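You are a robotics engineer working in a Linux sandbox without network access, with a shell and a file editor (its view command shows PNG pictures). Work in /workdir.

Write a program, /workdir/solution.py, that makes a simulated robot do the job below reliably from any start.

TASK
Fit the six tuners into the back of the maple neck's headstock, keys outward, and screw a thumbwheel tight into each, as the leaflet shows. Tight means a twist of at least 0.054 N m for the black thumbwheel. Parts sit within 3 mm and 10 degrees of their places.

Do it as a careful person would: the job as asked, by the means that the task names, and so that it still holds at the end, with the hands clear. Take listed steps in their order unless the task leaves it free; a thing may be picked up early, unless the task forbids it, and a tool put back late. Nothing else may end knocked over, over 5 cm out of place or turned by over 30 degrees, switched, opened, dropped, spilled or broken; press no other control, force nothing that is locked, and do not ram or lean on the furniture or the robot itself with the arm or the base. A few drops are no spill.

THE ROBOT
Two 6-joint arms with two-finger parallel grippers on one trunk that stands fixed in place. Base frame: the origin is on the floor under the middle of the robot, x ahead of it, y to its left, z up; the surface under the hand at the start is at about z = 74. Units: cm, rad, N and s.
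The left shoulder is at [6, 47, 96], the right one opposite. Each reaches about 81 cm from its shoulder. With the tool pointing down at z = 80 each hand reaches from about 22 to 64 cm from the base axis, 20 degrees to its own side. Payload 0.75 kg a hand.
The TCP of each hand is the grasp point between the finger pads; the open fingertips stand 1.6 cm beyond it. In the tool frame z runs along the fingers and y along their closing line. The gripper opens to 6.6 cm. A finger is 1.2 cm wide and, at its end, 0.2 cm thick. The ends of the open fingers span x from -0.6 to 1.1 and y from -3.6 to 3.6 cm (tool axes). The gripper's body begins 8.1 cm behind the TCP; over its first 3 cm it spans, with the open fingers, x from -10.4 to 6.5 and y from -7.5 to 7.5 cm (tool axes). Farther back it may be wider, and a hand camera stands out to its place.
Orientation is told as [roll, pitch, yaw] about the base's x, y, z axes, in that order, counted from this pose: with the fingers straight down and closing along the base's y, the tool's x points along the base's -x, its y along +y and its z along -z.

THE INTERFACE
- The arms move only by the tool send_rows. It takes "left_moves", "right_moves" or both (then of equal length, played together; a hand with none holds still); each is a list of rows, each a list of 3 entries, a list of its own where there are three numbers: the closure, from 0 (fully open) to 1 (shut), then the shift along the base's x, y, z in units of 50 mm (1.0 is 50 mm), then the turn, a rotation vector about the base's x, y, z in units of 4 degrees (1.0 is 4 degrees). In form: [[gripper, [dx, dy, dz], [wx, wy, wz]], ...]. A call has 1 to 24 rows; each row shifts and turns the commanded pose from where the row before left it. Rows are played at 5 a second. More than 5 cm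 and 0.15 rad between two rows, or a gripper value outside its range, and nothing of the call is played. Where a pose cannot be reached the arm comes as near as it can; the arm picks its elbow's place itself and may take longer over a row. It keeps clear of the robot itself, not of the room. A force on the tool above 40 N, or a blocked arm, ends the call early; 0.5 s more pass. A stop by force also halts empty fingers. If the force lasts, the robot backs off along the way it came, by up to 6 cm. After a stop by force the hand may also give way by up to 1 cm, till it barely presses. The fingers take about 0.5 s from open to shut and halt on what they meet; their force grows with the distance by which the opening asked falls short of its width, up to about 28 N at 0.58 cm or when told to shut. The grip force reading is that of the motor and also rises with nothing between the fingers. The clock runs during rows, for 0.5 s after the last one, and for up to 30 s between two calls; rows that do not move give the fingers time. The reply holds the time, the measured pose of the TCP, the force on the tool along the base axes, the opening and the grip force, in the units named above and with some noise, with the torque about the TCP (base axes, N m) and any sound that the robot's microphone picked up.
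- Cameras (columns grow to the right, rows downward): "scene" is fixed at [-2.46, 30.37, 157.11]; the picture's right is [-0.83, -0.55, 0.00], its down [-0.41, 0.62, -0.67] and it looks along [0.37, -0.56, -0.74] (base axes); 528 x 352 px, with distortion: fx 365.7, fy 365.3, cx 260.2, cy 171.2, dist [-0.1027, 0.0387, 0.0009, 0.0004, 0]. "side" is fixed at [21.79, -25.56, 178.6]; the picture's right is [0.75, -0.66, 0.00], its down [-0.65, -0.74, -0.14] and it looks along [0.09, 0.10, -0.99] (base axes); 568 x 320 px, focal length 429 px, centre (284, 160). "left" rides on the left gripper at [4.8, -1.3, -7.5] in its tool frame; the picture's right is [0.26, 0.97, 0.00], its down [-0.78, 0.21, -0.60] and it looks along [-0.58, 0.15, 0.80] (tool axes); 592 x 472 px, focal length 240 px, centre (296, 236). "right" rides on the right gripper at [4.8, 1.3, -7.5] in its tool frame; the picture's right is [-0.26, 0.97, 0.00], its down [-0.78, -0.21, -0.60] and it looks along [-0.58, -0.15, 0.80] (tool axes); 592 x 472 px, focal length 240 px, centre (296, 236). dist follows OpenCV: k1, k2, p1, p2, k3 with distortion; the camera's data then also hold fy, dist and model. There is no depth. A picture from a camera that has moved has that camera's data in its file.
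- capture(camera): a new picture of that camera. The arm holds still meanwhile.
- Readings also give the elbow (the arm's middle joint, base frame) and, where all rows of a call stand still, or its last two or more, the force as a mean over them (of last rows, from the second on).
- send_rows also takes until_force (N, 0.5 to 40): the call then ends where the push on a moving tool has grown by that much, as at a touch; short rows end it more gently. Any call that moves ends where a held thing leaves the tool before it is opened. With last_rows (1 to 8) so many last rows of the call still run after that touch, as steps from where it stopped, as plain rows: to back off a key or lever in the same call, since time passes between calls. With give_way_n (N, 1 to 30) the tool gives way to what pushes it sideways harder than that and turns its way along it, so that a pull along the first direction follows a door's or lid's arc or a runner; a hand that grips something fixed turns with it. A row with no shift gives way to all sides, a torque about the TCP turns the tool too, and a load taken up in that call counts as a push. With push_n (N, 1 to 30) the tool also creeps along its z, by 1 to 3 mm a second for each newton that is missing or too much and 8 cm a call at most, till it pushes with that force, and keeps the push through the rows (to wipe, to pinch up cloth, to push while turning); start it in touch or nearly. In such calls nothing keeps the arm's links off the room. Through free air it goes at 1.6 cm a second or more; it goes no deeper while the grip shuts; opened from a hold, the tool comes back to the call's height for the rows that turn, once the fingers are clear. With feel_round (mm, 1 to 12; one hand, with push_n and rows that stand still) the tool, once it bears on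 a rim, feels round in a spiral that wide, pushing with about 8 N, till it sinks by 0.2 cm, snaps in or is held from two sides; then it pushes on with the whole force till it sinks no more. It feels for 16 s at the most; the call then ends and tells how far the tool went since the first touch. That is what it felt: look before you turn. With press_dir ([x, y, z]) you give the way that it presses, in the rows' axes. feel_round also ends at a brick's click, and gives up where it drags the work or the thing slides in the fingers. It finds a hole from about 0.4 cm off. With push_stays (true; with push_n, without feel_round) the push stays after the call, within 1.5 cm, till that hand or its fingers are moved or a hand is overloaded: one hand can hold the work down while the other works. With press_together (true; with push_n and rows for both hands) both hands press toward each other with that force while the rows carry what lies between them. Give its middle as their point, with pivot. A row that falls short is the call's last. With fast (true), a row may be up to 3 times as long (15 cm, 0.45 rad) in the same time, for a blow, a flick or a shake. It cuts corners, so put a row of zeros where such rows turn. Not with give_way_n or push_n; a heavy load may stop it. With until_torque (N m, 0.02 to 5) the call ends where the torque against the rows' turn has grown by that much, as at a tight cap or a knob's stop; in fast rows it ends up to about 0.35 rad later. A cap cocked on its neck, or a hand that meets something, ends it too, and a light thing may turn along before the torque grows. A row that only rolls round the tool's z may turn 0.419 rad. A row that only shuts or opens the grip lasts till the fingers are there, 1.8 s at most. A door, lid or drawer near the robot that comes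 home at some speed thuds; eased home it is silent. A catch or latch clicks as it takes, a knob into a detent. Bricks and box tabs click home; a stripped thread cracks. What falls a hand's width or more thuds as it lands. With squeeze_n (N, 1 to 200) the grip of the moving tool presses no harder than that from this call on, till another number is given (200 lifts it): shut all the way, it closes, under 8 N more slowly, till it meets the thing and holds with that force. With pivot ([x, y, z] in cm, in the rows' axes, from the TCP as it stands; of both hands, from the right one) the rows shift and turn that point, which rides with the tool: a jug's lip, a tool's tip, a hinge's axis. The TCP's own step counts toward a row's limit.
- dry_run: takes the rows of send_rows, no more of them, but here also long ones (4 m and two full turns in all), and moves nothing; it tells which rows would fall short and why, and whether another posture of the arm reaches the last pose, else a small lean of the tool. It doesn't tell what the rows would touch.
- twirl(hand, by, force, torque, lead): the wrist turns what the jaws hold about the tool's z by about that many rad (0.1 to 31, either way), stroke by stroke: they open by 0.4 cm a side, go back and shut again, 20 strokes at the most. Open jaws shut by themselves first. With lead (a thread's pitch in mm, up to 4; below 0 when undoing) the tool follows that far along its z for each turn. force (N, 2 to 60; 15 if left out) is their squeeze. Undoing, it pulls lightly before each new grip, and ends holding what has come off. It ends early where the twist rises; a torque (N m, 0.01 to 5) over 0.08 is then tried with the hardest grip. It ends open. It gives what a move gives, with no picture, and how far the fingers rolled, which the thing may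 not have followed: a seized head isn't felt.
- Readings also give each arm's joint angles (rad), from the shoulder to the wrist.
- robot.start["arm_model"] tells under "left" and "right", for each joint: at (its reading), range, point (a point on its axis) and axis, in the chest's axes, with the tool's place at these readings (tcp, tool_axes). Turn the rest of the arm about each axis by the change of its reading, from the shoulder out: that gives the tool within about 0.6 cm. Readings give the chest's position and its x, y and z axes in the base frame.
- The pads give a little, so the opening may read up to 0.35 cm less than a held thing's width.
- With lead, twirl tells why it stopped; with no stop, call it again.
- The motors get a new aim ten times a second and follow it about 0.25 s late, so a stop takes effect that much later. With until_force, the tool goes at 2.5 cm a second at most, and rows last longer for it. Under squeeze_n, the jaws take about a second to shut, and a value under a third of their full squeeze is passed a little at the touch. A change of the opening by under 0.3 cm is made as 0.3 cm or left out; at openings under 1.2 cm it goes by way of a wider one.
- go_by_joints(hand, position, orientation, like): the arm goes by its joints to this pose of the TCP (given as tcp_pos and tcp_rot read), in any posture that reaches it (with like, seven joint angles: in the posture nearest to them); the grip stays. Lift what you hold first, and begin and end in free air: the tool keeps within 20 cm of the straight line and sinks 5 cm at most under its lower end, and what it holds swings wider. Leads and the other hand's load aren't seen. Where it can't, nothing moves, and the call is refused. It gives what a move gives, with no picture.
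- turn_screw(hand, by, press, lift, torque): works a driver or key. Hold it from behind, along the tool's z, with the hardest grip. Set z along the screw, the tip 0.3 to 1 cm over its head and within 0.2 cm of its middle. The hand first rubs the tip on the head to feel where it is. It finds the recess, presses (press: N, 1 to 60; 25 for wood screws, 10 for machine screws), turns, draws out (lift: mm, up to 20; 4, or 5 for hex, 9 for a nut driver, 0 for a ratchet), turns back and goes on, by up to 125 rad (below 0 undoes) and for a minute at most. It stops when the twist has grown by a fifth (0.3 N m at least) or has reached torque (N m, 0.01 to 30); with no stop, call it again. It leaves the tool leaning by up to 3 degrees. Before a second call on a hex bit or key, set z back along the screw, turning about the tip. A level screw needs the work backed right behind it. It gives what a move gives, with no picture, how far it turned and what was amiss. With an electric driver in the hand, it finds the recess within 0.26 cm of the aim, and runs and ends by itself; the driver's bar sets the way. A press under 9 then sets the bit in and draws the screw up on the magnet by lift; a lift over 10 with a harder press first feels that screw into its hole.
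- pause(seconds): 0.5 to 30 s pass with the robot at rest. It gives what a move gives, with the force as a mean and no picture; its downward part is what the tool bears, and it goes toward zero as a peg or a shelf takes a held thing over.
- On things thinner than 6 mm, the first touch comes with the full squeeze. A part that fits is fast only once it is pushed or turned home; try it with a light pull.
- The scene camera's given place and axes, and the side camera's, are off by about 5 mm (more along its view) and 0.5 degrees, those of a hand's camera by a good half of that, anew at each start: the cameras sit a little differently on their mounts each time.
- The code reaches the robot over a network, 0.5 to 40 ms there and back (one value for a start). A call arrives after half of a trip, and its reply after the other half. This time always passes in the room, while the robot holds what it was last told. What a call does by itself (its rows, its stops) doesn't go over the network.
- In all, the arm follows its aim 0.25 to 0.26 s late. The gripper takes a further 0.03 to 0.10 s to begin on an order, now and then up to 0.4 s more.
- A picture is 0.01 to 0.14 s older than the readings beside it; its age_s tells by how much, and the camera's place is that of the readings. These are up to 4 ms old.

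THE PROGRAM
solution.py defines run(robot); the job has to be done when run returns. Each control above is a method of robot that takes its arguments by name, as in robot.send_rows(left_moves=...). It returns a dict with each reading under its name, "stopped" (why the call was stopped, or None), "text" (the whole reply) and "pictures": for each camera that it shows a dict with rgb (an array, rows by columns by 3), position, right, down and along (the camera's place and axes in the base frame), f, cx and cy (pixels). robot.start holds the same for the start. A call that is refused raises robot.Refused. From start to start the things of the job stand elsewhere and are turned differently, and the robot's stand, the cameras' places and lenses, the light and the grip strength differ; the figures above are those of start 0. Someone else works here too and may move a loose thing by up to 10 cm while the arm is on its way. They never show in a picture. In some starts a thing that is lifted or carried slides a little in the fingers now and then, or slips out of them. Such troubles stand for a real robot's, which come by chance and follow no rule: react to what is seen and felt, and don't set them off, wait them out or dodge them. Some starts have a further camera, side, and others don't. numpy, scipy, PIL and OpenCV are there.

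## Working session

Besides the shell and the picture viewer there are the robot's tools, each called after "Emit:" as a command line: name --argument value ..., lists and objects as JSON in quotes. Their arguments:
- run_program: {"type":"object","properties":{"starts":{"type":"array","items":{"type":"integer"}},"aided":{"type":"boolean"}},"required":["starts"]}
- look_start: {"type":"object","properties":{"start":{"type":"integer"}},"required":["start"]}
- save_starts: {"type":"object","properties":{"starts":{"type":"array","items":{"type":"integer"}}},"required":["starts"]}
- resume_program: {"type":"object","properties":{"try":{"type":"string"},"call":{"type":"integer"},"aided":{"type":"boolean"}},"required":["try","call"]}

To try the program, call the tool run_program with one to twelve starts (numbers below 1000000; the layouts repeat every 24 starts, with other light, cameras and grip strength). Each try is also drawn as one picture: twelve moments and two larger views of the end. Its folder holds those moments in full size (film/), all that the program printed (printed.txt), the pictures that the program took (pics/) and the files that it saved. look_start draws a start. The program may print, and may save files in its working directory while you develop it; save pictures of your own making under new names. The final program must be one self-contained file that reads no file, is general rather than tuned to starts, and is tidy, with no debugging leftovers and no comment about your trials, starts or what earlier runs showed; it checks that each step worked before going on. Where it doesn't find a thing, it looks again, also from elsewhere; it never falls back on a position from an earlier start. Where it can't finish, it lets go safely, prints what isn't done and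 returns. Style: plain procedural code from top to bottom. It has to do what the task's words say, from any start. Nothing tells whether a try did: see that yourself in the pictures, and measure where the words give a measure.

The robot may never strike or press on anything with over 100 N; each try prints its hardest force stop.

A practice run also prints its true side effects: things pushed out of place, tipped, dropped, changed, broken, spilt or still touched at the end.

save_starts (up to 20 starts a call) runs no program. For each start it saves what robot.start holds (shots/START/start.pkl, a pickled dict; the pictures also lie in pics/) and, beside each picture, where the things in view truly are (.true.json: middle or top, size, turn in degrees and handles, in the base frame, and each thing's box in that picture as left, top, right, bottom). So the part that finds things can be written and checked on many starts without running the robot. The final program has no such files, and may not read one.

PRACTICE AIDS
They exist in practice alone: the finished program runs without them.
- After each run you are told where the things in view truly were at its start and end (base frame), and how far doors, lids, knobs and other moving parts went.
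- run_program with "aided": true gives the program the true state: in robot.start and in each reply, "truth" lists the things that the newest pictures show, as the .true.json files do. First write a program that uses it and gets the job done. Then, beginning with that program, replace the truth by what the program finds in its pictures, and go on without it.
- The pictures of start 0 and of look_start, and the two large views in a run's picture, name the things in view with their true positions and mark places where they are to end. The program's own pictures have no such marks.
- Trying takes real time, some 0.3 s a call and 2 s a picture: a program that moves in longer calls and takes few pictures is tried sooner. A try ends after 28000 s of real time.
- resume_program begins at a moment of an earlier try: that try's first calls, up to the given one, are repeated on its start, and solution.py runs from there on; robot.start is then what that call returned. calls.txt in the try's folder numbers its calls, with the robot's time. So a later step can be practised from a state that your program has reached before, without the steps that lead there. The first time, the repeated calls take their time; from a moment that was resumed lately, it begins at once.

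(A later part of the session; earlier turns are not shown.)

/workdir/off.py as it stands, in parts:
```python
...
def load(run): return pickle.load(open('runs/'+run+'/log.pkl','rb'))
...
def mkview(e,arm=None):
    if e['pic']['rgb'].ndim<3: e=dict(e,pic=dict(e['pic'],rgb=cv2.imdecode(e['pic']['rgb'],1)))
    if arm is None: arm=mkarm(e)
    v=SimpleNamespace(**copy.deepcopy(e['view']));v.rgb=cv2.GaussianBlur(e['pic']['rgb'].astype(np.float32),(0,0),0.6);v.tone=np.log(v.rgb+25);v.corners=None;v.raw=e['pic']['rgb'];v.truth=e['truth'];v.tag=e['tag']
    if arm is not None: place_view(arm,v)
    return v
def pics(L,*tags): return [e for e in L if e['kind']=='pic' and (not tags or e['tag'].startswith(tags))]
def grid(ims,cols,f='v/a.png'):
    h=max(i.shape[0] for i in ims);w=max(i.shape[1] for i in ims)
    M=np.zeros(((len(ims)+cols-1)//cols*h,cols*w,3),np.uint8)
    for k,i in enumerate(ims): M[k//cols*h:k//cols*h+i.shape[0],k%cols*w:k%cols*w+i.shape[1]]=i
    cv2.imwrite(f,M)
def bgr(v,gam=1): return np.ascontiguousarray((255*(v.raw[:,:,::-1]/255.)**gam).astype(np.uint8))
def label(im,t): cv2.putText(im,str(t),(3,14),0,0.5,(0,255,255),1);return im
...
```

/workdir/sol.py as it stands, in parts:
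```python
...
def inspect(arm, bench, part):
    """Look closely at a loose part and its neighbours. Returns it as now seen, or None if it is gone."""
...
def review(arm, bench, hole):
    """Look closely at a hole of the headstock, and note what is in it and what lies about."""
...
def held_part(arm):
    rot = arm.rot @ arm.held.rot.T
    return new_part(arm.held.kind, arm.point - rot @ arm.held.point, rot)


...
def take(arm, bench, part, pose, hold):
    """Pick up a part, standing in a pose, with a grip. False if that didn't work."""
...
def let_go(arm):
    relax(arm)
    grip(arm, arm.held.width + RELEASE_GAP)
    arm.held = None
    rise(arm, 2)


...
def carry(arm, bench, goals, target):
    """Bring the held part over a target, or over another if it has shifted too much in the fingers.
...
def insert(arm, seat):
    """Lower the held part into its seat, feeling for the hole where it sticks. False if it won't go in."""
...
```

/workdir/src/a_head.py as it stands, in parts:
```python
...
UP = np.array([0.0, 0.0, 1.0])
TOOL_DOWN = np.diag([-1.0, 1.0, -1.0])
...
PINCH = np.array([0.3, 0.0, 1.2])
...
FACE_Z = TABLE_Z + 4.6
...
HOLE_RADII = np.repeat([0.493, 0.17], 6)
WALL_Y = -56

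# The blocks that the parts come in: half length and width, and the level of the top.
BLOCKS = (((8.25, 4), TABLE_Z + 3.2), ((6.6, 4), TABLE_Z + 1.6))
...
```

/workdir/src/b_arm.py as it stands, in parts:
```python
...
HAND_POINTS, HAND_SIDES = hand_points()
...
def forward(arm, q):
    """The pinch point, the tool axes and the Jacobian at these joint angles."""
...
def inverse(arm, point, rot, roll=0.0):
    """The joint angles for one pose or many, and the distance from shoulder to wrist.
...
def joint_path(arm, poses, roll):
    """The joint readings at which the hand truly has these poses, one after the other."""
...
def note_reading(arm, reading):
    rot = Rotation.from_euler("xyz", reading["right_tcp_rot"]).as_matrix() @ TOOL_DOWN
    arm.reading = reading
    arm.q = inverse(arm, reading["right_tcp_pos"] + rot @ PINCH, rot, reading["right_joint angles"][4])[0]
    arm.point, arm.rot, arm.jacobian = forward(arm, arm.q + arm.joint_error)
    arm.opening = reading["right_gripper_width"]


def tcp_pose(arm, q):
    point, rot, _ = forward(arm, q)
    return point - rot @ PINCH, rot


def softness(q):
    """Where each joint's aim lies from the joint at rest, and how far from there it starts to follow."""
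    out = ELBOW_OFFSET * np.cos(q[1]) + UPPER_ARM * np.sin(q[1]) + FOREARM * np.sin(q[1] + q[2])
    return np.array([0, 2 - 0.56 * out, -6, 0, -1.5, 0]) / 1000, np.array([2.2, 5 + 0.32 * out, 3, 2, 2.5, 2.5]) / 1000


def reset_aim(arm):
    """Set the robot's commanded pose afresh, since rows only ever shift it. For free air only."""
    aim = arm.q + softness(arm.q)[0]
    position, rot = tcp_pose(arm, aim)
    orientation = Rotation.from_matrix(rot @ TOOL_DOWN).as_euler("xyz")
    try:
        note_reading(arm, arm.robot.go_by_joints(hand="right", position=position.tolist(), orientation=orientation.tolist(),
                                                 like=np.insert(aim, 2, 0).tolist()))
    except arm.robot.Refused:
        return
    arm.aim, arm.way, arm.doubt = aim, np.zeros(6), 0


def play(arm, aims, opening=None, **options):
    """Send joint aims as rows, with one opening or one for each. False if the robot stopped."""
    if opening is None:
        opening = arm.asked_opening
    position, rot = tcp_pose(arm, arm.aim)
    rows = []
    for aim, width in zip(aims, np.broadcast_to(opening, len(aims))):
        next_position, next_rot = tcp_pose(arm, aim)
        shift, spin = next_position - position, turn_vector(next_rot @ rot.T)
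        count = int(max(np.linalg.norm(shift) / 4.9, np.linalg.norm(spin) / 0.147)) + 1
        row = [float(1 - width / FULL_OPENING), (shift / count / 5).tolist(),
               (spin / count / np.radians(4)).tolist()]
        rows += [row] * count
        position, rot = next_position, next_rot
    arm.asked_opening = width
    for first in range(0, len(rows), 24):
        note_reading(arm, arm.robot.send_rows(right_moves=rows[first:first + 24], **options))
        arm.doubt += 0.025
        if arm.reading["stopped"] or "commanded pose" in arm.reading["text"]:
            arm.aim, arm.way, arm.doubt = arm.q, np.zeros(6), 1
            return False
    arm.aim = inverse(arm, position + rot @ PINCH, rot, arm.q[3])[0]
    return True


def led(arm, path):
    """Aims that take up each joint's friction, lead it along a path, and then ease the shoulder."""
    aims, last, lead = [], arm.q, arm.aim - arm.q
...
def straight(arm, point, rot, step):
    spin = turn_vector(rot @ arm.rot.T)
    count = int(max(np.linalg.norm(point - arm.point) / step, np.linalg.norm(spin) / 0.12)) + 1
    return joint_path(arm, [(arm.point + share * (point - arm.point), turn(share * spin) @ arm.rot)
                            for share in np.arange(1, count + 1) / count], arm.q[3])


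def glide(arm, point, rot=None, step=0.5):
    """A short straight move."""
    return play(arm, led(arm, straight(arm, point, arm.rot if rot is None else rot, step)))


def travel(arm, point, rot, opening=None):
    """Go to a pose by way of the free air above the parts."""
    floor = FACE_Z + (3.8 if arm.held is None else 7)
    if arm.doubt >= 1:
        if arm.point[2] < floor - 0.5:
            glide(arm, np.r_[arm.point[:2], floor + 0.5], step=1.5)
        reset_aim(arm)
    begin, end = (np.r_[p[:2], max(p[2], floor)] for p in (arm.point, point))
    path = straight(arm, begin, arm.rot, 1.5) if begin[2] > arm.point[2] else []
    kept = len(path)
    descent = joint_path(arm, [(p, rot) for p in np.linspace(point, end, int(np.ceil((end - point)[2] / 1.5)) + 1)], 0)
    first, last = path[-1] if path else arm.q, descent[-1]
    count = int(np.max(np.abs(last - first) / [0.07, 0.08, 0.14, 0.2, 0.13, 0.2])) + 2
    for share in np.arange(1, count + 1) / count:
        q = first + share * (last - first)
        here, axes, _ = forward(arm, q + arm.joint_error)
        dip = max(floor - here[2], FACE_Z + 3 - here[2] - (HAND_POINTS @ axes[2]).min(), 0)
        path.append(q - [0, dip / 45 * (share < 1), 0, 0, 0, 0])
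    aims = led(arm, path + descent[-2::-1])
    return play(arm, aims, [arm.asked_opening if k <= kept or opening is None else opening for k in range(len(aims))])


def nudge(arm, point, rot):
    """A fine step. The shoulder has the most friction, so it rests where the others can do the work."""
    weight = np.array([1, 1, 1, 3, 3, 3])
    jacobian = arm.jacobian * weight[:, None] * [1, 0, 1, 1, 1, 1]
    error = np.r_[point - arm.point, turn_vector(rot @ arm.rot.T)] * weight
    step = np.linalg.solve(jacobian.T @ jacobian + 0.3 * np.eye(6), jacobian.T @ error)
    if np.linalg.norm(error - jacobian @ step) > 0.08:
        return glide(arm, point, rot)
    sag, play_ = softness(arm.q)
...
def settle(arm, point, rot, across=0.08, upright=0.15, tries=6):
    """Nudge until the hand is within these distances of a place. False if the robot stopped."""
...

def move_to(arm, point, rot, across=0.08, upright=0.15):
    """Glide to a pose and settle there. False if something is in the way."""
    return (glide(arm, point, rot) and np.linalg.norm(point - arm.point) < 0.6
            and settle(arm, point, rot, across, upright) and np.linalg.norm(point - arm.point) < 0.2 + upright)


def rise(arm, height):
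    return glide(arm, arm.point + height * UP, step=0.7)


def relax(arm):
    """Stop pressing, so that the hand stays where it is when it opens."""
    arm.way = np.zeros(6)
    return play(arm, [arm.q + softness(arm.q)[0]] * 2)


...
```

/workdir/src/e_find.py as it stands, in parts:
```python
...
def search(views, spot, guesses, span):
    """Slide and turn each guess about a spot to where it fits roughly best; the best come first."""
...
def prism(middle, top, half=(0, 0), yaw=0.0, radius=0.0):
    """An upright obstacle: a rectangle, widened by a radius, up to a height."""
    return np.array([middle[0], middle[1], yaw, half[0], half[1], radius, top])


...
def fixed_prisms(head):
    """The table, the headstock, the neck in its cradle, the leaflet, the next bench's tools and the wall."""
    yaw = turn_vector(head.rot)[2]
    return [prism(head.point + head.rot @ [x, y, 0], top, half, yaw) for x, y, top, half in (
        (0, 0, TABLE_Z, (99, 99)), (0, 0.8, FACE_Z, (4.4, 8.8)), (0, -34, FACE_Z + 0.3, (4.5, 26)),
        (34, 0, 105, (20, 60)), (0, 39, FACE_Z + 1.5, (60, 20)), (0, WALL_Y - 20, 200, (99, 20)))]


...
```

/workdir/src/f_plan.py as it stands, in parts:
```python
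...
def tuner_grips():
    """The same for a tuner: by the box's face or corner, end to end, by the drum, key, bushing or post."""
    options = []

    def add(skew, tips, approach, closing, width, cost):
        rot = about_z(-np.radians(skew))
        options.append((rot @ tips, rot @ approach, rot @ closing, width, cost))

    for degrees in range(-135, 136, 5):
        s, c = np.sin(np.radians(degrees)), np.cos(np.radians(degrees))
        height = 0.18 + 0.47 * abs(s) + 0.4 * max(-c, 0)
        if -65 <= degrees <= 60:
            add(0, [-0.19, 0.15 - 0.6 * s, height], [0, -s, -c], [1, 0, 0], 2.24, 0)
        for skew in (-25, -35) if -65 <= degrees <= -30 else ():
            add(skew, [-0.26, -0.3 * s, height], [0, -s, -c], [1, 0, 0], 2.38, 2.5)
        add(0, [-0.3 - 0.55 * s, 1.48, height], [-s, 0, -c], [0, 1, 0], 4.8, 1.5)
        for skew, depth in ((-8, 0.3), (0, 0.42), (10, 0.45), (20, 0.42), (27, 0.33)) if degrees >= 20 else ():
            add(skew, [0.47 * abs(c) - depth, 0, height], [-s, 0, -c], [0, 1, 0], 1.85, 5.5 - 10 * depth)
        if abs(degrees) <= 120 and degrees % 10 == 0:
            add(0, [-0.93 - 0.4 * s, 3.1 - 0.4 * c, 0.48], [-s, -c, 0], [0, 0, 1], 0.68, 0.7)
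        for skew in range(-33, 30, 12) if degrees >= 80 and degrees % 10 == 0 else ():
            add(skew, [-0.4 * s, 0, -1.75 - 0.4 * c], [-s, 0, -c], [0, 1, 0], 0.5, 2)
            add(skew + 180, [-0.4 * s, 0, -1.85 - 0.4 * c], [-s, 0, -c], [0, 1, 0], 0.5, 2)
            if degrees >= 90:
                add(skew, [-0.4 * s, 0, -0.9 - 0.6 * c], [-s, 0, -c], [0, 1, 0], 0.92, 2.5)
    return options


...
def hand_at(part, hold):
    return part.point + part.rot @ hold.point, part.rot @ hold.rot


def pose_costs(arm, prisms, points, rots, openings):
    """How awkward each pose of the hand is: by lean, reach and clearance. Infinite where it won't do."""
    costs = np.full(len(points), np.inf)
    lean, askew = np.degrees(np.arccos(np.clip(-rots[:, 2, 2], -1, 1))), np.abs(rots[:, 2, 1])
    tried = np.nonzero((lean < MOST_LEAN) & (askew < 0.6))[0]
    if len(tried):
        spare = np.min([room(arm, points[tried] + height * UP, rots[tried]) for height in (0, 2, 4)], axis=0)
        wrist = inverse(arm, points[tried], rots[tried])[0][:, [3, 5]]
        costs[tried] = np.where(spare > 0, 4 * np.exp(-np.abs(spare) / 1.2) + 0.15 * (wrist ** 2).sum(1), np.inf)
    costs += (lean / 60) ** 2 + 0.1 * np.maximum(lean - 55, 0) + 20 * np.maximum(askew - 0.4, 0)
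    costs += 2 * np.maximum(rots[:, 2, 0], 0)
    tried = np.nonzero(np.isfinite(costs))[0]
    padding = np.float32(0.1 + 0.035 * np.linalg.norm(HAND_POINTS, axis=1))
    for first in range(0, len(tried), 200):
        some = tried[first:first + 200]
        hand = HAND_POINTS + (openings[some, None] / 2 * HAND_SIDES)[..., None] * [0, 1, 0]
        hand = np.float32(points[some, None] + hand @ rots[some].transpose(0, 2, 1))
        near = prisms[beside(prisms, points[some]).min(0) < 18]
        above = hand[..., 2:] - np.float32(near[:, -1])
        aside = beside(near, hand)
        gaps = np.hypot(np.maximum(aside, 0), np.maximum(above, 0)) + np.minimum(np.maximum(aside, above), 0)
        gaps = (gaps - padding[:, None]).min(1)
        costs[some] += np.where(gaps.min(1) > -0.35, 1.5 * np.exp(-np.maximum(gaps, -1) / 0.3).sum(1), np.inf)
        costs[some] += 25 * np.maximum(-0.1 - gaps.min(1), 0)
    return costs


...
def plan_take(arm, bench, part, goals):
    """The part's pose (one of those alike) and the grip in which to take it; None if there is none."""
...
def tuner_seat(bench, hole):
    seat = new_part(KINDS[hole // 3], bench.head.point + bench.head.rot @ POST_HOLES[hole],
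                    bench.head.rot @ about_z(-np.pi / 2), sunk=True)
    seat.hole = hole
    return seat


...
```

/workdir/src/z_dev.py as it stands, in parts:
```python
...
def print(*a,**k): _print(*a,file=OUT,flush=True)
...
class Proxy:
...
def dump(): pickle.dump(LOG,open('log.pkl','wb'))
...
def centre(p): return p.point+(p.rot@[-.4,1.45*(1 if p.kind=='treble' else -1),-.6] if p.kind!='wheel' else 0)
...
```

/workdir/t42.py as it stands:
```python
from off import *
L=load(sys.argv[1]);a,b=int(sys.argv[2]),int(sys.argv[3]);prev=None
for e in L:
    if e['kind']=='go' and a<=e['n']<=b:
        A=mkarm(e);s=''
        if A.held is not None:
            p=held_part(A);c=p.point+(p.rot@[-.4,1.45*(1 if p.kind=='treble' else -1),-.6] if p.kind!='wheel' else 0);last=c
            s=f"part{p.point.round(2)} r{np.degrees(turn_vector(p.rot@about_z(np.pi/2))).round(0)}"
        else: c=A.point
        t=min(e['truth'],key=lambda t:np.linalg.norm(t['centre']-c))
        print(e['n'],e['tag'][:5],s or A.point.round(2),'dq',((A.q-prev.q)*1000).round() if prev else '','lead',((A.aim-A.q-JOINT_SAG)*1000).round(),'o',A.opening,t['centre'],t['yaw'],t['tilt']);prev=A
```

```bash
cd /workdir; cut -c1-200 runs/027_start4/out.txt | grep -v "next_step" | sed -n '1,62p;84,104p'
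```

```text
[18 24s c2] find_headstock: [54.38 -5.63 78.6 ] yaw -0.0 d[ 0.08 -0.63  0.  ] err[ 18.52   9.83  -7.97 -86.96  15.28 -18.94]
[42 53s c19] survey: [[38.1, -27.6, 75.6], [39.9, -2.6, 77.2]]
     w[ 30.64 -15.7   74.86] y0 t2 s0.86 |true[ 0.04 -0.13 -0.06] y65 t0
     w[ 45.92 -42.65  74.66] y2 t2 s0.79 |true[0.17 0.02 0.14] y51 t0
     w[ 47.05 -31.75  74.7 ] y-1 t3 s0.77 |true[0.13 0.02 0.1 ] y-91 t0
     w[ 29.02 -27.35  74.69] y-0 t1 s0.77 |true[ 0.06 -0.18  0.11] y-49 t0
     b*[37.61 -2.92 77.18] y-89 t4 s0.62 |true[-0.04 -0.06 -0.02] y-88 t0
     b*[37.85 -8.3  77.21] y-88 t1 s0.62 |true[ 0.   -0.19 -0.04] y-88 t0
     w[ 32.76 -41.33  74.68] y1 t2 s0.69 |true[ 0.02 -0.1   0.12] y-32 t0
     t*[42.01 -2.73 77.36] y-87 t2 s0.61 |true[ 0.04 -0.08 -0.19] y-88 t0
     t*[42.26 -8.21 77.26] y-88 t2 s0.60 |true[-0.01 -0.1  -0.08] y-88 t0
     b*[37.4   2.66 77.25] y-88 t2 s0.60 |true[-0.04 -0.16 -0.1 ] y-88 t0
     w*[ 34.09 -29.62  75.46] y-0 t3 s0.66 |true[-0.01 -0.11  0.14] y-123 t3
     t*[41.85  2.83 77.29] y-88 t1 s0.56 |true[-0.1  -0.09 -0.08] y-88 t0
MARK 000000 42
[48 81s c3] inspect: t*[41.98 -2.73 77.17] y-88 t1 s0.69 |true[ 0.06 -0.06  0.  ] y-88 t0 n=12
[59 98s c0] take: True w2.24 h3 l46 s0 open2.22 t[41.79 -2.72 80.06] y-87 t1 s0.00 |true[-0.04 -0.19  0.02] y-87 t0
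[60 98s c0] check_hold: True open2.22 at[ 0.79 -0.21  0.25] hold[-0.21  0.4   0.73] z[-0.    0.69 -0.72] t[41.69 -2.74 80.14] y-87 t2 s0.00 |true[ 0.04 -0.16 -0.09] y-87 t0
[62 102s c0] check_hold: True open2.22 at[ 0.79 -0.21  0.16] hold[-0.21  0.44  0.67] z[-0.    0.71 -0.71] t[56.94 -1.65 81.57] y-90 t2 s0.00 |true[ 0.11  0.02 -0.23] y-90 t3
[62 102s c0] carry: t*[57.09 -1.63 78.6 ] y-90 t0 s0.00 hole2 h1 l43 s0
[72 114s c0] insert: True off[-0.02  0.09  0.13] t[57.06 -1.54 78.73] y-90 t0 s0.00 |true[ 0.17  0.01 -0.13] y-90 t1
[83 130s c1] review: 2 head[54.38 -5.63] true[array([54.38, -5.63])] n=11 t*[57.18 -1.55 78.53] y-90 t1 s0.60 |true[0.04 0.02 0.05] y-90 t0
[89 141s c3] inspect: t*[42.02 -8.44 77.25] y-88 t1 s0.69 |true[ 0.04  0.04 -0.04] y-88 t0 n=11
[97 155s c0] take: True w2.24 h4 l34 s1 open2.22 t[41.93 -8.6  80.19] y-88 t2 s0.00 |true[ 0.03 -0.19 -0.08] y-88 t1
[98 155s c0] check_hold: True open2.22 at[ 0.73 -0.22  0.37] hold[-0.22  0.39  0.72] z[ 0.    0.57 -0.82] t[41.83 -8.63 80.25] y-88 t1 s0.00 |true[ 0.13 -0.16 -0.14] y-88 t1
[100 159s c0] check_hold: True open2.22 at[ 0.73 -0.23  0.35] hold[-0.22  0.42  0.7 ] z[ 0.    0.56 -0.83] t[57.02 -5.53 81.96] y-90 t1 s0.00 |true[ 0.11 -0.   -0.08] y-91 t1
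[100 159s c0] carry: t*[57.08 -5.63 78.6 ] y-90 t0 s0.00 hole1 h-0 l35 s0
[106 167s c0] insert: True off[0.01 0.1  0.07] t[57.09 -5.53 78.67] y-90 t0 s0.00 |true[ 0.14  0.01 -0.07] y-91 t0
[115 180s c1] review: 1 head[54.54 -5.54] true[array([54.38, -5.63])] n=10 t*[57.21 -5.58 78.57] y-90 t1 s0.63 |true[0.04 0.06 0.06] y-91 t0
[121 192s c1] inspect: t*[41.82  2.58 77.14] y-88 t1 s0.69 |true[-0.07 -0.04  0.06] y-88 t0 n=10
[130 206s c0] take: True w2.24 h-1 l30 s-1 open2.25 t[41.89  2.52 80.3 ] y-89 t2 s0.00 |true[-0.05 -0.04  0.01] y-88 t1
[131 206s c0] check_hold: True open2.25 at[ 0.57 -0.2   0.53] hold[-0.21  0.23  0.74] z[ 0.02  0.5  -0.87] t[41.83  2.51 80.38] y-89 t1 s0.00 |true[ 0.01 -0.05 -0.07] y-88 t1
[133 210s c0] check_hold: True open2.25 at[ 0.59 -0.21  0.46] hold[-0.22  0.27  0.69] z[ 0.03  0.51 -0.86] t[57.25 -9.51 82.08] y-90 t1 s0.00 |true[0.08 0.08 0.02] y-90 t1
[133 210s c0] carry: t*[57.23 -9.54 78.6 ] y-90 t0 s0.00 hole0 h-2 l30 s-1
[143 228s c0] feel_for_hole: t[57.32 -9.55 78.58] y-90 t2 s0.00 |true[-0.2   0.01 -0.02] y-91 t10
[143 228s c0] insert: True off[ 0.09 -0.01 -0.02] t[57.32 -9.55 78.58] y-90 t2 s0.00 |true[-0.2   0.01 -0.02] y-91 t10
[153 241s c2] review: 0 head[54.54 -5.54] true[array([54.38, -5.63])] n=10 None
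[159 250s c2] inspect: t*[57.18 -9.59 78.84] y-90 t9 s0.78 |true[0.06 0.07 0.09] y-91 t9 n=11
[171 268s c0] take: True w2.24 h0 l26 s0 open2.19 t[57.16 -9.64 82.14] y-91 t9 s0.00 |true[0.09 0.02 0.08] y-91 t6
[172 268s c0] check_hold: True open2.19 at[ 0.93 -0.2   0.68] hold[-0.18  0.45  1.07] z[-0.02  0.52 -0.86] t[57.09 -9.65 82.11] y-91 t6 s0.00 |true[0.1  0.06 0.13] y-91 t6
[172 268s c0] carry: t*[57.23 -9.54 78.6 ] y-90 t0 s0.00 hole0 h0 l26 s1
[173 270s c0] move_to: FAILED off[-0.12 -0.09 -0.58]
[173 270s c0] insert: False off[-0.13 -0.08  2.37] t[57.1  -9.63 80.97] y-90 t0 s0.00 |true[0.14 0.01 0.04] y-90 t1
[175 271s c0] check_hold: True open2.19 at[ 0.97 -0.21  0.69] hold[-0.18  0.48  1.09] z[-0.04  0.51 -0.86] t[56.92 -9.57 81.76] y-90 t1 s0.00 |true[0.11 0.06 0.05] y-90 t1
[175 271s c0] carry: t*[57.23 -9.54 78.6 ] y-90 t0 s0.00 hole0 h3 l31 s1
[181 287s c0] feel_for_hole: t[57.25 -9.53 78.62] y-90 t2 s0.00 |true[-0.24 -0.01 -0.07] y-90 t10
[181 287s c0] insert: True off[0.02 0.01 0.02] t[57.25 -9.53 78.62] y-90 t2 s0.00 |true[-0.24 -0.01 -0.07] y-90 t10
[191 300s c2] review: 0 head[54.54 -5.54] true[array([54.38, -5.53])] n=11 None
[197 308s c2] inspect: t*[57.21 -9.57 78.89] y-90 t10 s0.75 |true[0.05 0.09 0.06] y-91 t9 n=11
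[209 326s c0] take: True w2.24 h-5 l30 s-3 open2.22 t[57.06 -9.59 81.9 ] y-90 t11 s0.00 |true[0.   0.12 0.07] y-91 t9
[210 326s c0] check_hold: True open2.22 at[ 0.78 -0.17  0.62] hold[-0.2   0.21  0.97] z[ 0.02  0.63 -0.78] t[57.   -9.58 81.85] y-91 t9 s0.00 |true[0.04 0.09 0.08] y-91 t9
[212 329s c0] check_hold: True open2.22 at[ 0.79 -0.16  0.57] hold[-0.2   0.24  0.94] z[ 0.03  0.64 -0.77] t[57.2  -9.48 81.98] y-90 t1 s0.00 |true[0.14 0.04 0.03] y-90 t2
[212 329s c0] carry: t*[57.23 -9.54 78.6 ] y-90 t0 s0.00 hole0 h-1 l39 s-1
[218 354s c0] feel_for_hole: t[57.78 -9.53 79.25] y-88 t3 s0.00 |true[-0.45 -0.07 -0.11] y-89 t17
[219 371s c0] feel_for_hole: t[57.91 -9.48 79.07] y-85 t3 s0.00 |true[-0.55 -0.11  0.08] y-86 t18
[222 392s c0] feel_for_hole: t[57.21 -9.56 78.55] y-98 t3 s0.00 |true[-0.25  0.01  0.28] y-98 t7
[222 392s c0] insert: True off[-0.02 -0.01 -0.05] t[57.21 -9.56 78.55] y-98 t3 s0.00 |true[-0.25  0.01  0.28] y-98 t7
[233 408s c2] review: 0 head[54.3  -5.53] true[array([54.28, -5.63])] n=11 t*[56.91 -9.58 78.66] y-90 t3 s0.63 |true[0.05 0.07 0.01] y-91 t0
[239 420s c3] inspect: b*[37.56 -8.75 77.26] y-89 t1 s0.70 |true[-0.01 -0.05 -0.08] y-88 t0 n=11
[251 438s c0] take: True w2.24 h3 l29 s1 open2.22 b[37.45 -8.79 80.35] y-89 t2 s0.00 |true[ 0.   -0.21 -0.09] y-88 t1
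[252 438s c0] check_hold: True open2.22 at[ 0.27 -0.24  0.6 ] hold[-0.23 -0.03  0.66] z[-0.01  0.45 -0.89] b[37.4  -8.85 80.43] y-89 t2 s0.00 |true[ 0.02 -0.16 -0.09] y-88 t1
[254 442s c0] check_hold: True open2.22 at[ 0.31 -0.24  0.6 ] hold[-0.23 -0.01  0.68] z[-0.02  0.46 -0.89] b[51.42 -1.59 81.59] y-90 t1 s0.00 |true[ 0.02 -0.03 -0.1 ] y-89 t1
[369 608s c0] carry: w*[57.1  -1.46 80.3 ] y-130 t0 s0.00 hole2 h50 l37 s-0
[373 616s c0] feel_for_hole: w[57.25 -1.23 80.1 ] y-129 t1 s0.00 |true[-0.06 -0.1   0.2 ] y-28 t20
[373 616s c0] insert: True off[ 0.15  0.23 -0.2 ] w[57.25 -1.23 80.1 ] y-129 t1 s0.00 |true[-0.06 -0.1   0.2 ] y-28 t20
[383 628s c2] review: 2 head[54.3  -5.53] true[array([54.28, -5.53])] n=11 t*[57.01 -1.51 78.56] y-89 t0 s0.54 |true[0.04 0.05 0.05] y-89 t0
        w*[57.04 -1.52 80.13] y0 t0 s0.72 |true[ 0.04 -0.    0.17] y-27 t0
[383 628s c0] plan_strokes: l45 [81.72  1.72]
[459 790s c2] review: 2 head[54.47 -5.45] true[array([54.38, -5.53])] n=11 t*[57.2  -1.42 78.61] y-91 t2 s0.53 |true[0.05 0.02 0.04] y-92 t0
        w*[57.21 -1.43 79.97] y0 t0 s0.79 |true[-0.03  0.01  0.13] y0 t0
[465 805s c1] inspect: w[ 32.57 -41.31  74.69] y3 t2 s0.78 |true[ 0.21 -0.11  0.11] y-32 t0 n=11
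[475 821s c0] take: True w1.8 h-17 l33 s0 open1.77 w[ 32.48 -41.44  75.84] y163 t1 s0.00 |true[ 0.1  -0.19  0.16] y-32 t2
[476 821s c0] check_hold: True open1.77 at[ 0.31 -0.02  0.37] hold[-0.06 -0.02  0.48] z[-0.54 -0.   -0.84] w[ 32.45 -41.45  75.84] y163 t1 s0.00 |true[ 0.14 -0.18  0.16] y-32 t2
[480 829s c0] check_hold: True open1.77 at[ 0.3  -0.    0.35] hold[-0.06 -0.    0.45] z[-0.55 -0.01 -0.84] w[57.09 -5.58 81.58] y-130 t1 s0.00 |true[ 0.09 -0.05  0.12] y34 t2
[480 829s c0] carry: w*[57.14 -5.48 80.3 ] y-130 t0 s0.00 hole1 h50 l33 s0
[483 834s c0] insert: True off[ 0.02  0.05 -0.13] w[57.16 -5.44 80.17] y-130 t0 s0.00 |true[0.12 0.01 0.13] y34 t1
[492 844s c1] review: 1 head[54.47 -5.45] true[array([54.38, -5.53])] n=11 None
[498 854s c2] inspect: t*[57.16 -5.42 78.56] y-91 t1 s0.55 |true[0.07 0.02 0.05] y-91 t0 n=11
[508 871s c0] take: True w1.85 h80 l36 s1 open1.8 t[57.24 -5.46 81.64] y-91 t1 s0.00 |true[0.09 0.06 0.07] y-92 t0
[509 871s c0] check_hold: True open1.8 at[ 0.23 -0.02  1.1 ] hold[ 0.47 -0.1   1.01] z[-0.59  0.1  -0.8 ] t[57.31 -5.19 81.39] y-92 t2 s0.00 |true[ 0.02 -0.18  0.34] y-92 t0
[509 871s c0] carry: t*[57.17 -5.45 78.6 ] y-90 t0 s0.00 hole1 h79 l36 s0
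[517 881s c0] insert: True off[-0.02  0.23 -0.09] t[57.15 -5.23 78.51] y-90 t0 s0.00 |true[ 0.09 -0.32  0.38] y-96 t4
[526 892s c2] review: 1 head[54.47 -5.45] true[array([54.38, -5.53])] n=10 t*[57.21 -5.43 78.6 ] y-91 t1 s0.56 |true[0.03 0.03 0.02] y-91 t0
```

```bash
cd /workdir; sed -i 's/-JOINT_SAG/-softness(A.q)[0]/' t42.py; python3 t42.py 027_start4 134 146 | cut -c1-170; python3 t42.py 027_start4 176 183| cut -c1-170; python3 t42.py 027_start0 94 103| cut -c1-170;  python3 t42.py 027_start0 206 221| cut -c1-170
```

```text
134 inser part[57.18 -9.67 81.16] r[-0.  0. -0.] dq  lead [ 3. -8.  7. -3. -8. -2.] o 2.25 [58.6, -8.6, 80.6] -90.0 0
135 inser part[57.24 -9.44 81.6 ] r[-0.  0.  0.] dq [  2.  -2. -10.   1.   5. -14.] lead [ 2. -6.  1. -5.  2.  1.] o 2.25 [58.7, -8.3, 81.0] -90.0 0
136 inser part[57.26 -9.44 81.63] r[-0.  0.  0.] dq [-1.  1. -5.  3.  4. -4.] lead [-1. -7. 11. -8. -1.  5.] o 2.25 [58.7, -8.3, 81.0] -90.0 0
137 inser part[57.17 -9.63 81.34] r[-0.  0. -0.] dq [-0.  1.  9. -6. -2. 14.] lead [-1. -8.  4. -4.  2.  2.] o 2.25 [58.6, -8.6, 80.8] -90.0 0
138 inser part[57.22 -9.57 81.64] r[-0.  0. -1.] dq [ -0.   0. -11.   5.  11.  -1.] lead [-1. -8.  5. -4. -5.  3.] o 2.25 [58.7, -8.5, 81.0] -91.0 0
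139 inser part[57.22 -9.5  79.52] r[-0.  0. -0.] dq [ -0.  28.  20. -15. -50.  20.] lead [ -2. -11.  14.  -4.  -8.   3.] o 2.25 [58.7, -8.4, 78.9] -90.0 0
140 inser part[57.08 -9.66 79.48] r[-0.  1. -0.] dq [ 0. -1.  1.  3. 10. -0.] lead [  2. -10.  -2.  -2.   3.   3.] o 2.25 [58.6, -8.6, 78.9] -90.0 0
141 inser part[57.21 -9.54 79.9 ] r[-0.  0. -1.] dq [ -0.  -2. -10.   4.   7.  -2.] lead [ 3. -8. -2. -6.  2.  6.] o 2.25 [58.7, -8.5, 79.3] -91.0 0
142 inser part[57.63 -9.35 79.35] r[ 0. -1.  0.] dq [  1.   7.  16. -31. -46.  18.] lead [  1.  13.  14.   8. -10.   8.] o 2.25 [58.8, -8.4, 78.7] -91.0 9
143 feel_ part[57.32 -9.55 78.58] r[ 1. -1.  0.] dq [ -2. -13.  54. -10. -49.  31.] lead [ 0. 29.  6.  0.  2.  0.] o 2.22 [58.5, -8.5, 78.0] -91.0 10
144 let_g part[57.32 -9.55 78.67] r[ 1. -1.  0.] dq [-0.  1. -5.  4.  7. -4.] lead [ 0. -1.  5. -4. -7.  4.] o 2.22 [58.5, -8.5, 78.1] -91.0 10
145 let_g part[57.46 -9.46 78.87] r[ 1. -2. -0.] dq [ 0. -1. -2. -6. -3.  6.] lead [-0.  0.  8.  1. -4. -3.] o 2.94 [58.5, -8.5, 78.1] -91.0 9
146 let_g [58.13 -8.95 83.01] dq [  0. -46. -23.  16.  41. -27.] lead [-0. 14. 12.  3. -3. -2.] o 2.94 [58.5, -8.5, 78.1] -91.0 9
176 inser part[57.14 -9.46 81.25] r[0. 0. 0.] dq  lead [-3. -4. -6. -1.  3. -2.] o 2.19 [58.7, -8.4, 80.7] -90.0 2
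177 inser part[57.24 -9.79 81.49] r[-0.  0. -0.] dq [-2. -1. -7. -6. 18.  2.] lead [-1. -3. -8.  0.  2. -4.] o 2.19 [58.8, -8.7, 80.9] -90.0 1
178 inser part[57.23 -9.52 81.53] r[ 0.  0. -0.] dq [ 1.  0. -2.  6. -6.  0.] lead [ 3. -3. -8. -0. -0. -4.] o 2.19 [58.7, -8.4, 81.0] -90.0 2
179 inser part[57.19 -9.53 79.71] r[-0.  0. -0.] dq [  2.  27.  13. -20. -34.  22.] lead [ 1. -4.  7.  0. -7. -1.] o 2.19 [58.7, -8.5, 79.2] -90.0 1
180 inser part[57.46 -9.5  79.34] r[ 0. -1.  0.] dq [ -2.   5.   8. -13. -26.   8.] lead [ -0.  19.   6.  -2. -12.  13.] o 2.19 [58.6, -8.4, 78.6] -89.0 12
181 feel_ part[57.25 -9.53 78.62] r[ 1. -1.  0.] dq [  1.  -9.  50. -24. -56.  43.] lead [ 0. 29.  6.  0.  2.  0.] o 2.22 [58.4, -8.5, 78.0] -90.0 10
182 let_g part[57.31 -9.49 78.9 ] r[ 1. -1. -0.] dq [ 0. -1. -9.  5. 11. -3.] lead [ -0.   1.   9.  -5. -11.   3.] o 2.22 [58.5, -8.4, 78.3] -90.0 10
183 let_g part[57.49 -9.33 79.  ] r[ 2. -2.  0.] dq [ -0.  -1.   2.  -6. -15.   2.] lead [0. 2. 7. 1. 3. 2.] o 2.91 [58.5, -8.5, 78.1] -91.0 9
94 inser part[56.8  -0.99 81.33] r[ 0.  0. -0.] dq  lead [  4.  -3.   3. -10.   1.   2.] o 2.24 [58.5, -0.5, 80.8] -91.0 1
95 inser part[56.87 -1.04 81.41] r[ 0.  0. -0.] dq [ 1.  0. -0. -8.  1.  3.] lead [ 5. -3. -6. -7. 11. -1.] o 2.24 [58.6, -0.6, 80.9] -91.0 0
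96 inser part[56.66 -0.97 79.64] r[0. 0. 0.] dq [  2.  22.  13. -11. -27.  23.] lead [ 3.  3. -7. -7.  4.  2.] o 2.24 [58.4, -0.5, 79.1] -90.0 1
97 inser part[56.81 -0.94 79.98] r[ 0. -0.  0.] dq [-0. -1. -7. -5.  4.  1.] lead [-1.  3. -8. -7.  7.  1.] o 2.24 [58.6, -0.5, 79.5] -90.0 1
98 inser part[56.89 -0.98 80.04] r[ 0. -0. -0.] dq [-0. -0.  1. -7. -0.  6.] lead [-2.  3. -1. -0.  1. -4.] o 2.24 [58.6, -0.5, 79.5] -90.0 1
99 inser part[56.8  -1.   79.89] r[0. 0. 0.] dq [-1. -1.  4.  8. -2. -5.] lead [-2.  4. -1. -1.  1.  1.] o 2.24 [58.5, -0.5, 79.3] -90.0 0
100 inser part[57.04 -0.89 79.35] r[ 0. -1. -0.] dq [  1.  23. -23. -17.   1.  15.] lead [ -2.  13.   9.  -1. -17.  10.] o 2.24 [58.7, -0.4, 78.9] -90.0 1
101 feel_ part[56.99 -0.97 78.57] r[ 1. -2.  0.] dq [  1. -12.  63. -54. -54.  68.] lead [ 0. 31.  6.  0.  2.  0.] o 2.24 [58.5, -0.4, 78.0] -90.0 5
102 let_g part[56.97 -0.96 78.68] r[ 1. -1. -0.] dq [ -2.  -0.  -9.  19.   7. -14.] lead [  2.   0.   9. -19.  -7.  14.] o 2.24 [58.5, -0.5, 78.1] -90.0 6
103 let_g part[57.05 -0.79 78.85] r[ 2. -2.  0.] dq [ -1.  -4.   5.  -5. -13.   3.] lead [  2.   4.   3. -14.   6.  11.] o 2.94 [58.6, -0.5, 78.0] -90.0 0
206 inser part[51.29 -1.04 81.03] r[0. 0. 0.] dq  lead [-2. -4. -5. -6.  6. -0.] o 2.21 [50.0, -0.6, 80.5] -90.0 1
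207 inser part[51.5  -1.08 81.79] r[-0.  0. -1.] dq [  0.   0. -25.  -3.  28.  -1.] lead [ 2. -4.  2. -6. -2.  0.] o 2.21 [50.2, -0.6, 81.3] -91.0 1
208 inser part[51.5  -1.05 81.59] r[-0. -0. -0.] dq [  0.  -1.   9.  -5. -12.   4.] lead [ 2. -4.  4. -2. -3. -4.] o 2.21 [50.2, -0.6, 81.1] -90.0 1
209 inser part[51.49 -1.04 81.6 ] r[-0. -0. -0.] dq [-0. -2.  3.  1. -3. -3.] lead [  2.  -2.   0.   4.  -0. -11.] o 2.21 [50.2, -0.6, 81.1] -90.0 1
210 inser part[51.36 -0.93 81.54] r[ 0.  0. -0.] dq [ 1.  1. -2.  7.  1. -4.] lead [ 1. -3.  3.  0. -1. -8.] o 2.21 [50.1, -0.5, 81.0] -90.0 1
211 inser part[51.34 -1.11 81.39] r[-0.  0.  0.] dq [-0. -0.  6. -4.  1. -3.] lead [-2. -3. -2. -2.  3. -4.] o 2.21 [50.1, -0.7, 80.9] -90.0 1
212 inser part[51.54 -1.17 81.61] r[-0.  0.  0.] dq [ -5.   1. -12.  10.   7. -12.] lead [  2.  -4.   1. -11.  -4.   8.] o 2.21 [50.2, -0.7, 81.1] -90.0 1
213 inser part[51.42 -1.05 79.39] r[-0.  0.  0.] dq [  2.  27.  24. -18. -50.  35.] lead [ 4. -6.  2. -6.  5.  6.] o 2.21 [50.1, -0.6, 78.9] -90.0 1
214 inser part[51.3  -1.11 79.51] r[-0.  0. -0.] dq [ 4. -1. -1. -9. 12. 10.] lead [  5.  -6. -15.   4.  15.  -4.] o 2.21 [50.0, -0.6, 79.0] -90.0 1
215 inser part[51.27 -0.96 79.93] r[-0.  0. -0.] dq [ -0.  -1. -15.  14.  13. -12.] lead [  1.  -5. -11.  -1.   9.  -4.] o 2.21 [50.0, -0.5, 79.4] -90.0 1
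216 inser part[51.3  -0.95 79.96] r[-0.  0. -0.] dq [ 0.  0. -1. -2.  0. -3.] lead [-1. -5. -2. -7. -3. -0.] o 2.21 [50.0, -0.5, 79.5] -90.0 1
217 inser part[51.37 -0.99 79.99] r[-0.  0. -0.] dq [-2. -0. -1.  1. -1. -3.] lead [ -2.  -5.   3. -11.  -9.   3.] o 2.21 [50.1, -0.5, 79.5] -90.0 1
218 inser part[51.61 -0.82 79.37] r[ 0. -1. -0.] dq [  0.   7.  14. -23. -34.  30.] lead [ -3.  16.  10.   0. -14.   7.] o 2.21 [50.3, -0.4, 78.9] -90.0 1
219 feel_ part[51.5  -0.93 78.6 ] r[ 1. -1.  0.] dq [ -1.  -7.  44. -17. -44.  31.] lead [ 0. 30.  6.  0.  2.  0.] o 2.21 [50.2, -0.4, 78.1] -90.0 1
220 let_g part[51.48 -0.93 78.61] r[ 1. -1. -0.] dq [-1. -0. -1.  4.  2.  1.] lead [ 1.  0.  1. -4. -2. -1.] o 2.21 [50.2, -0.4, 78.1] -90.0 2
221 let_g part[51.68 -0.8  79.1 ] r[ 2. -1. -0.] dq [-0. -7.  2. -8. -7.  9.] lead [  1.   7.  -1.   4.   5. -10.] o 2.91 [50.2, -0.5, 78.0] -90.0 0
```

```bash
cd /workdir; cat > t58.py <<'EOF'
from off import *
ims=[]
for run,ns in (('027_start4',(133,254,480)),('027_start0',(93,61,247))):
    L=load(run)
    for e in pics(L,'check_hold'):
        if e['n'] in ns:
            v=mkview(e);ims.append(label(bgr(v,.8)[120:440,130:470].copy(),f"{run} {e['n']}"))
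grid(ims,3)
EOF
python3 t58.py
```

```text
(no output)
```

View /workdir/v/a.png

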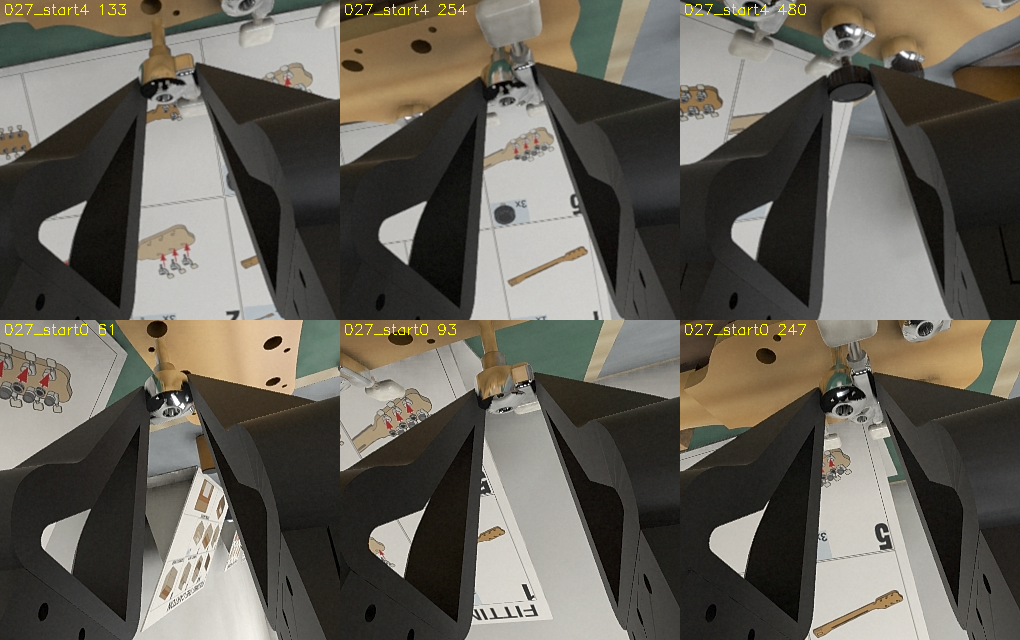

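```bash
cd /workdir; cat > ed.py <<'EOF'
def sub(f,a,b,n=1):
    s=open('src/'+f).read(); assert s.count(a)>=1,(f,a); open('src/'+f,'w').write(s.replace(a,b) if n==0 else s.replace(a,b,n))
def func(f,name,new):
    import re
    s=open('src/'+f).read(); m=re.search(r'^def '+name+r'\(.*?(?=\n\n\n|\Z)',s,re.S|re.M); assert m,name
    open('src/'+f,'w').write(s[:m.start()]+new.strip('\n')+('\n' if m.end()==len(s) else '')+s[m.end():])
EOF
python3 - <<'EOF'
from ed import *
func('b_arm.py','reset_aim','''
def go_by_joints(arm, q):
    """Go to nearby joint angles in free air. This sets the commanded pose afresh, which rows only ever shift."""
    aim = q + softness(q)[0]
    position, rot = tcp_pose(arm, aim)
    orientation = Rotation.from_matrix(rot @ TOOL_DOWN).as_euler("xyz")
    try:
        note_reading(arm, arm.robot.go_by_joints(hand="right", position=position.tolist(), orientation=orientation.tolist(),
                                                 like=np.insert(aim, 2, 0).tolist()))
    except arm.robot.Refused:
        return False
    arm.aim, arm.way, arm.doubt = aim, np.zeros(6), 0
    return True
''')
sub('b_arm.py','''    arm.aim = inverse(arm, position + rot @ PINCH, rot, arm.q[3])[0]
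    return True
''','''    arm.aim = inverse(arm, position + rot @ PINCH, rot, arm.q[3])[0]
    if np.linalg.norm(tcp_pose(arm, arm.q)[0] - position) > 4:
        arm.doubt = 1
        return False
    return True
''')
func('b_arm.py','travel','''
def travel(arm, point, rot, opening=None):
    """Go to a pose by way of the free air above the parts. False if the arm didn't get there."""
    floor = FACE_Z + (3.8 if arm.held is None else 7)
    if arm.doubt >= 1:
        if arm.point[2] < floor - 0.5:
            glide(arm, np.r_[arm.point[:2], floor + 0.5], step=1.5)
        go_by_joints(arm, arm.q)
    begin, end = (np.r_[p[:2], max(p[2], floor)] for p in (arm.point, point))
    path = straight(arm, begin, arm.rot, 1.5) if begin[2] > arm.point[2] else []
    kept = len(path)
    descent = joint_path(arm, [(p, rot) for p in np.linspace(point, end, int(np.ceil((end - point)[2] / 1.5)) + 1)], 0)
    first, last = path[-1] if path else arm.q, descent[-1]
    count = int(np.max(np.abs(last - first) / [0.07, 0.08, 0.14, 0.2, 0.13, 0.2])) + 2
    crossing = first[4] * last[4] < 0
    for share in np.arange(1, count + 1) / count:
        q = first + share * (last - first)
        here, axes, _ = forward(arm, q + arm.joint_error)
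        dip = max(floor - here[2], FACE_Z + 3 - here[2] - (HAND_POINTS @ axes[2]).min(), 0)
        q = q - [0, dip / 45 * (share < 1), 0, 0, 0, 0]
        if not crossing or q[4] * np.sign(first[4]) > 0.08:
            path.append(q)
        elif q[4] * np.sign(last[4]) > 0.08 or share == 1:
            if (path and not play(arm, led(arm, path))) or not go_by_joints(arm, q):
                return False
            path, kept, crossing = [q], 0, False
    aims = led(arm, path + descent[-2::-1])
    openings = [arm.asked_opening if k <= kept or opening is None else opening for k in range(len(aims))]
    return play(arm, aims, openings) and np.linalg.norm(point - arm.point) < 1.5
''')
func('b_arm.py','move_to','''
def move_to(arm, point, rot, across=0.08, upright=0.15):
    """Glide to a pose and settle there. False if something is in the way."""
    return (glide(arm, point, rot) and np.linalg.norm(point - arm.point) < 1
            and settle(arm, point, rot, across, upright) and np.linalg.norm(point - arm.point) < 0.35 + upright)
''')
sub('a_head.py','WALL_Y = -56\n','WALL_Y = -56\nSTAND_X, STAND_Z = 19, 84.5\n')
sub('e_find.py','''the next bench's tools and the wall."""''','''the next bench's tools, the wall and the robot's stand."""''')
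sub('e_find.py','''(0, WALL_Y - 20, 200, (99, 20)))]''','''(0, WALL_Y - 20, 200, (99, 20)))] + [prism((0, 0), STAND_Z, (STAND_X, 99))]''')
sub('f_plan.py','''        wrist = inverse(arm, points[tried], rots[tried])[0][:, [3, 5]]
        costs[tried] = np.where(spare > 0, 4 * np.exp(-np.abs(spare) / 1.2) + 0.15 * (wrist ** 2).sum(1), np.inf)
''','''        q = inverse(arm, points[tried], rots[tried])[0]
        above = inverse(arm, points[tried] * [1, 1, 0] + (FACE_Z + 7) * UP, rots[tried], q[:, 3])[0]
        smooth = (q[:, 4] * above[:, 4] > 0) & (np.abs(q[:, 3] - above[:, 3]) < 0.8)
        wrist = 0.15 * (q[:, 3] ** 2 + q[:, 5] ** 2) + 2 * (q[:, 4] < 0)
        costs[tried] = np.where((spare > 0) & smooth, 4 * np.exp(-np.abs(spare) / 1.2) + wrist, np.inf)
''')
sub('f_plan.py','''((-8, 0.3), (0, 0.42), (10, 0.45), (20, 0.42), (27, 0.33)) if degrees >= 20 else ():
            add(skew, [0.47 * abs(c) - depth, 0, height], [-s, 0, -c], [0, 1, 0], 1.85, 5.5 - 10 * depth)''','''((-8, 0.3), (0, 0.42), (10, 0.45), (20, 0.42)) if degrees >= 20 else ():
            add(skew, [0.47 * abs(c) - depth, 0, height], [-s, 0, -c], [0, 1, 0], 1.85, 8 - 10 * depth + 0.1 * abs(skew))''')
EOF
cat > src/x9.py <<'EOF'
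def tt(arm):
    c=centre(held_part(arm));t=min([t for t in arm.robot.truth if 'side tuner' in t['name']],key=lambda t:np.linalg.norm(t['centre']+G.d-c));return f"z{t['centre'][2]} y{t['yaw']:.0f} t{t['tilt']}"
def push(arm,n,rows,**o):
    t=arm.reading['time'];play(arm,[arm.aim]*rows,push_n=n,press_dir=[0,0,-1],**o);x=[l[:170] for l in arm.reading['text'].split('\n') if not l.startswith(('left','right','chest','time'))]
    arm.aim,arm.way,arm.doubt=arm.q,np.zeros(6),1
    return f"{arm.reading['time']-t:.0f}s",x
def run(robot):
    robot=Proxy(robot);arm,bench=begin(robot);k=0
    part=[p for p in bench.loose if p.kind=='treble' and p.sunk][0];part=inspect(arm,bench,part)
    hole=2 if robot.start['right_tcp_pos'][0]*100%2<1 else 0
    for rep in range(7):
        seat=tuner_seat(bench,hole)
        pose,hold,tg,c=plan_take(arm,bench,part,[seat])
        if not take(arm,bench,part,pose,hold): break
        for j in range(3):
            k+=1;a=k*2.4;off=np.array([np.cos(a),np.sin(a),0])*(.05,.12,.2)[(k//2)%3]
            carry(arm,bench,[seat],seat);point,rot=hand_at(seat,arm.held)
            move_to(arm,point+2.95*UP,rot,.1,.3);move_to(arm,point+off+1.25*UP,rot,.06,.25)
            o=[f'T{k} S{k%2} off{arm.point-point}']
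            if k%2: glide(arm,point+off+.45*UP,rot);o+=['| glide',arm.point-point,tt(arm)]
            r=push(arm,2,5);o+=['| push',r[0],arm.point-point,tt(arm)]
            if k==1: o+=[r[1]]
            for _ in range(3):
                if arm.point[2]-point[2]<.2: break
                r=push(arm,3,10,feel_round=2.5);o+=['\n      feel',r[0],arm.point-point,tt(arm),r[1]]
            print(*o)
            if j<2: relax(arm);rise(arm,3.3)
        let_go(arm);review(arm,bench,hole)
        part=bench.tuners[hole] or [p for p in bench.loose if p.point[2]>78.3][-1];bench.tuners[hole]=None
    dump()
EOF
./b.sh x9; python3 t51.py "(1,0,12,15)"
```

```text
1 2s t2.24/3>1 t2.24/4>2 t2.24/4>0 b2.24/1>5 b2.24/2>4 b2.24/4>3 w_1.8/-1>2 w_1.8/1>1 w_1.8/3>0 w_1.8/-1>5 w_1.8/1>4 w_1.8/2>3
0 13s t2.24/3>1 t2.24/4>2 t_0.5/15>S(h58l10,h72l10) t_4.8/9>0 b2.24/1>5 b2.24/2>4 b_0.5/16>S(h62l16,h-120l16) b_4.8/9>3 w_1.8/-1>2 w_1.8/1>1 w_1.8/2>0 w_1.8/-1>5 w_1.8/1>4 w_1.8/2>3
12 12s t2.24/3>1 t2.24/4>2 t_1.85/21>0(h88l55,h98l35F) b2.24/1>5 b_0.92/15>S(h12l15,h-88l15) b_4.8/6>4 b_0.92/16>S(h121l23,h51l0) b_4.8/8>3 w_1.8/-1>2 w_1.8/1>1 w_1.8/2>0 w_1.8/-1>5 w_1.8/1>4 w_1.8/2>3
15 10s t2.24/3>1 t2.24/4>2 t_0.92/16>S(h84l10,h97l10) t_4.8/9>0 b2.24/1>5 b2.24/2>4 b2.24/4>3 w_1.8/-1>2 w_1.8/1>1 w_1.8/3>0 w_1.8/-1>5 w_1.8/1>4 w_0.66/11>S(h155l0,h75l0) w_1.8/5>3
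```

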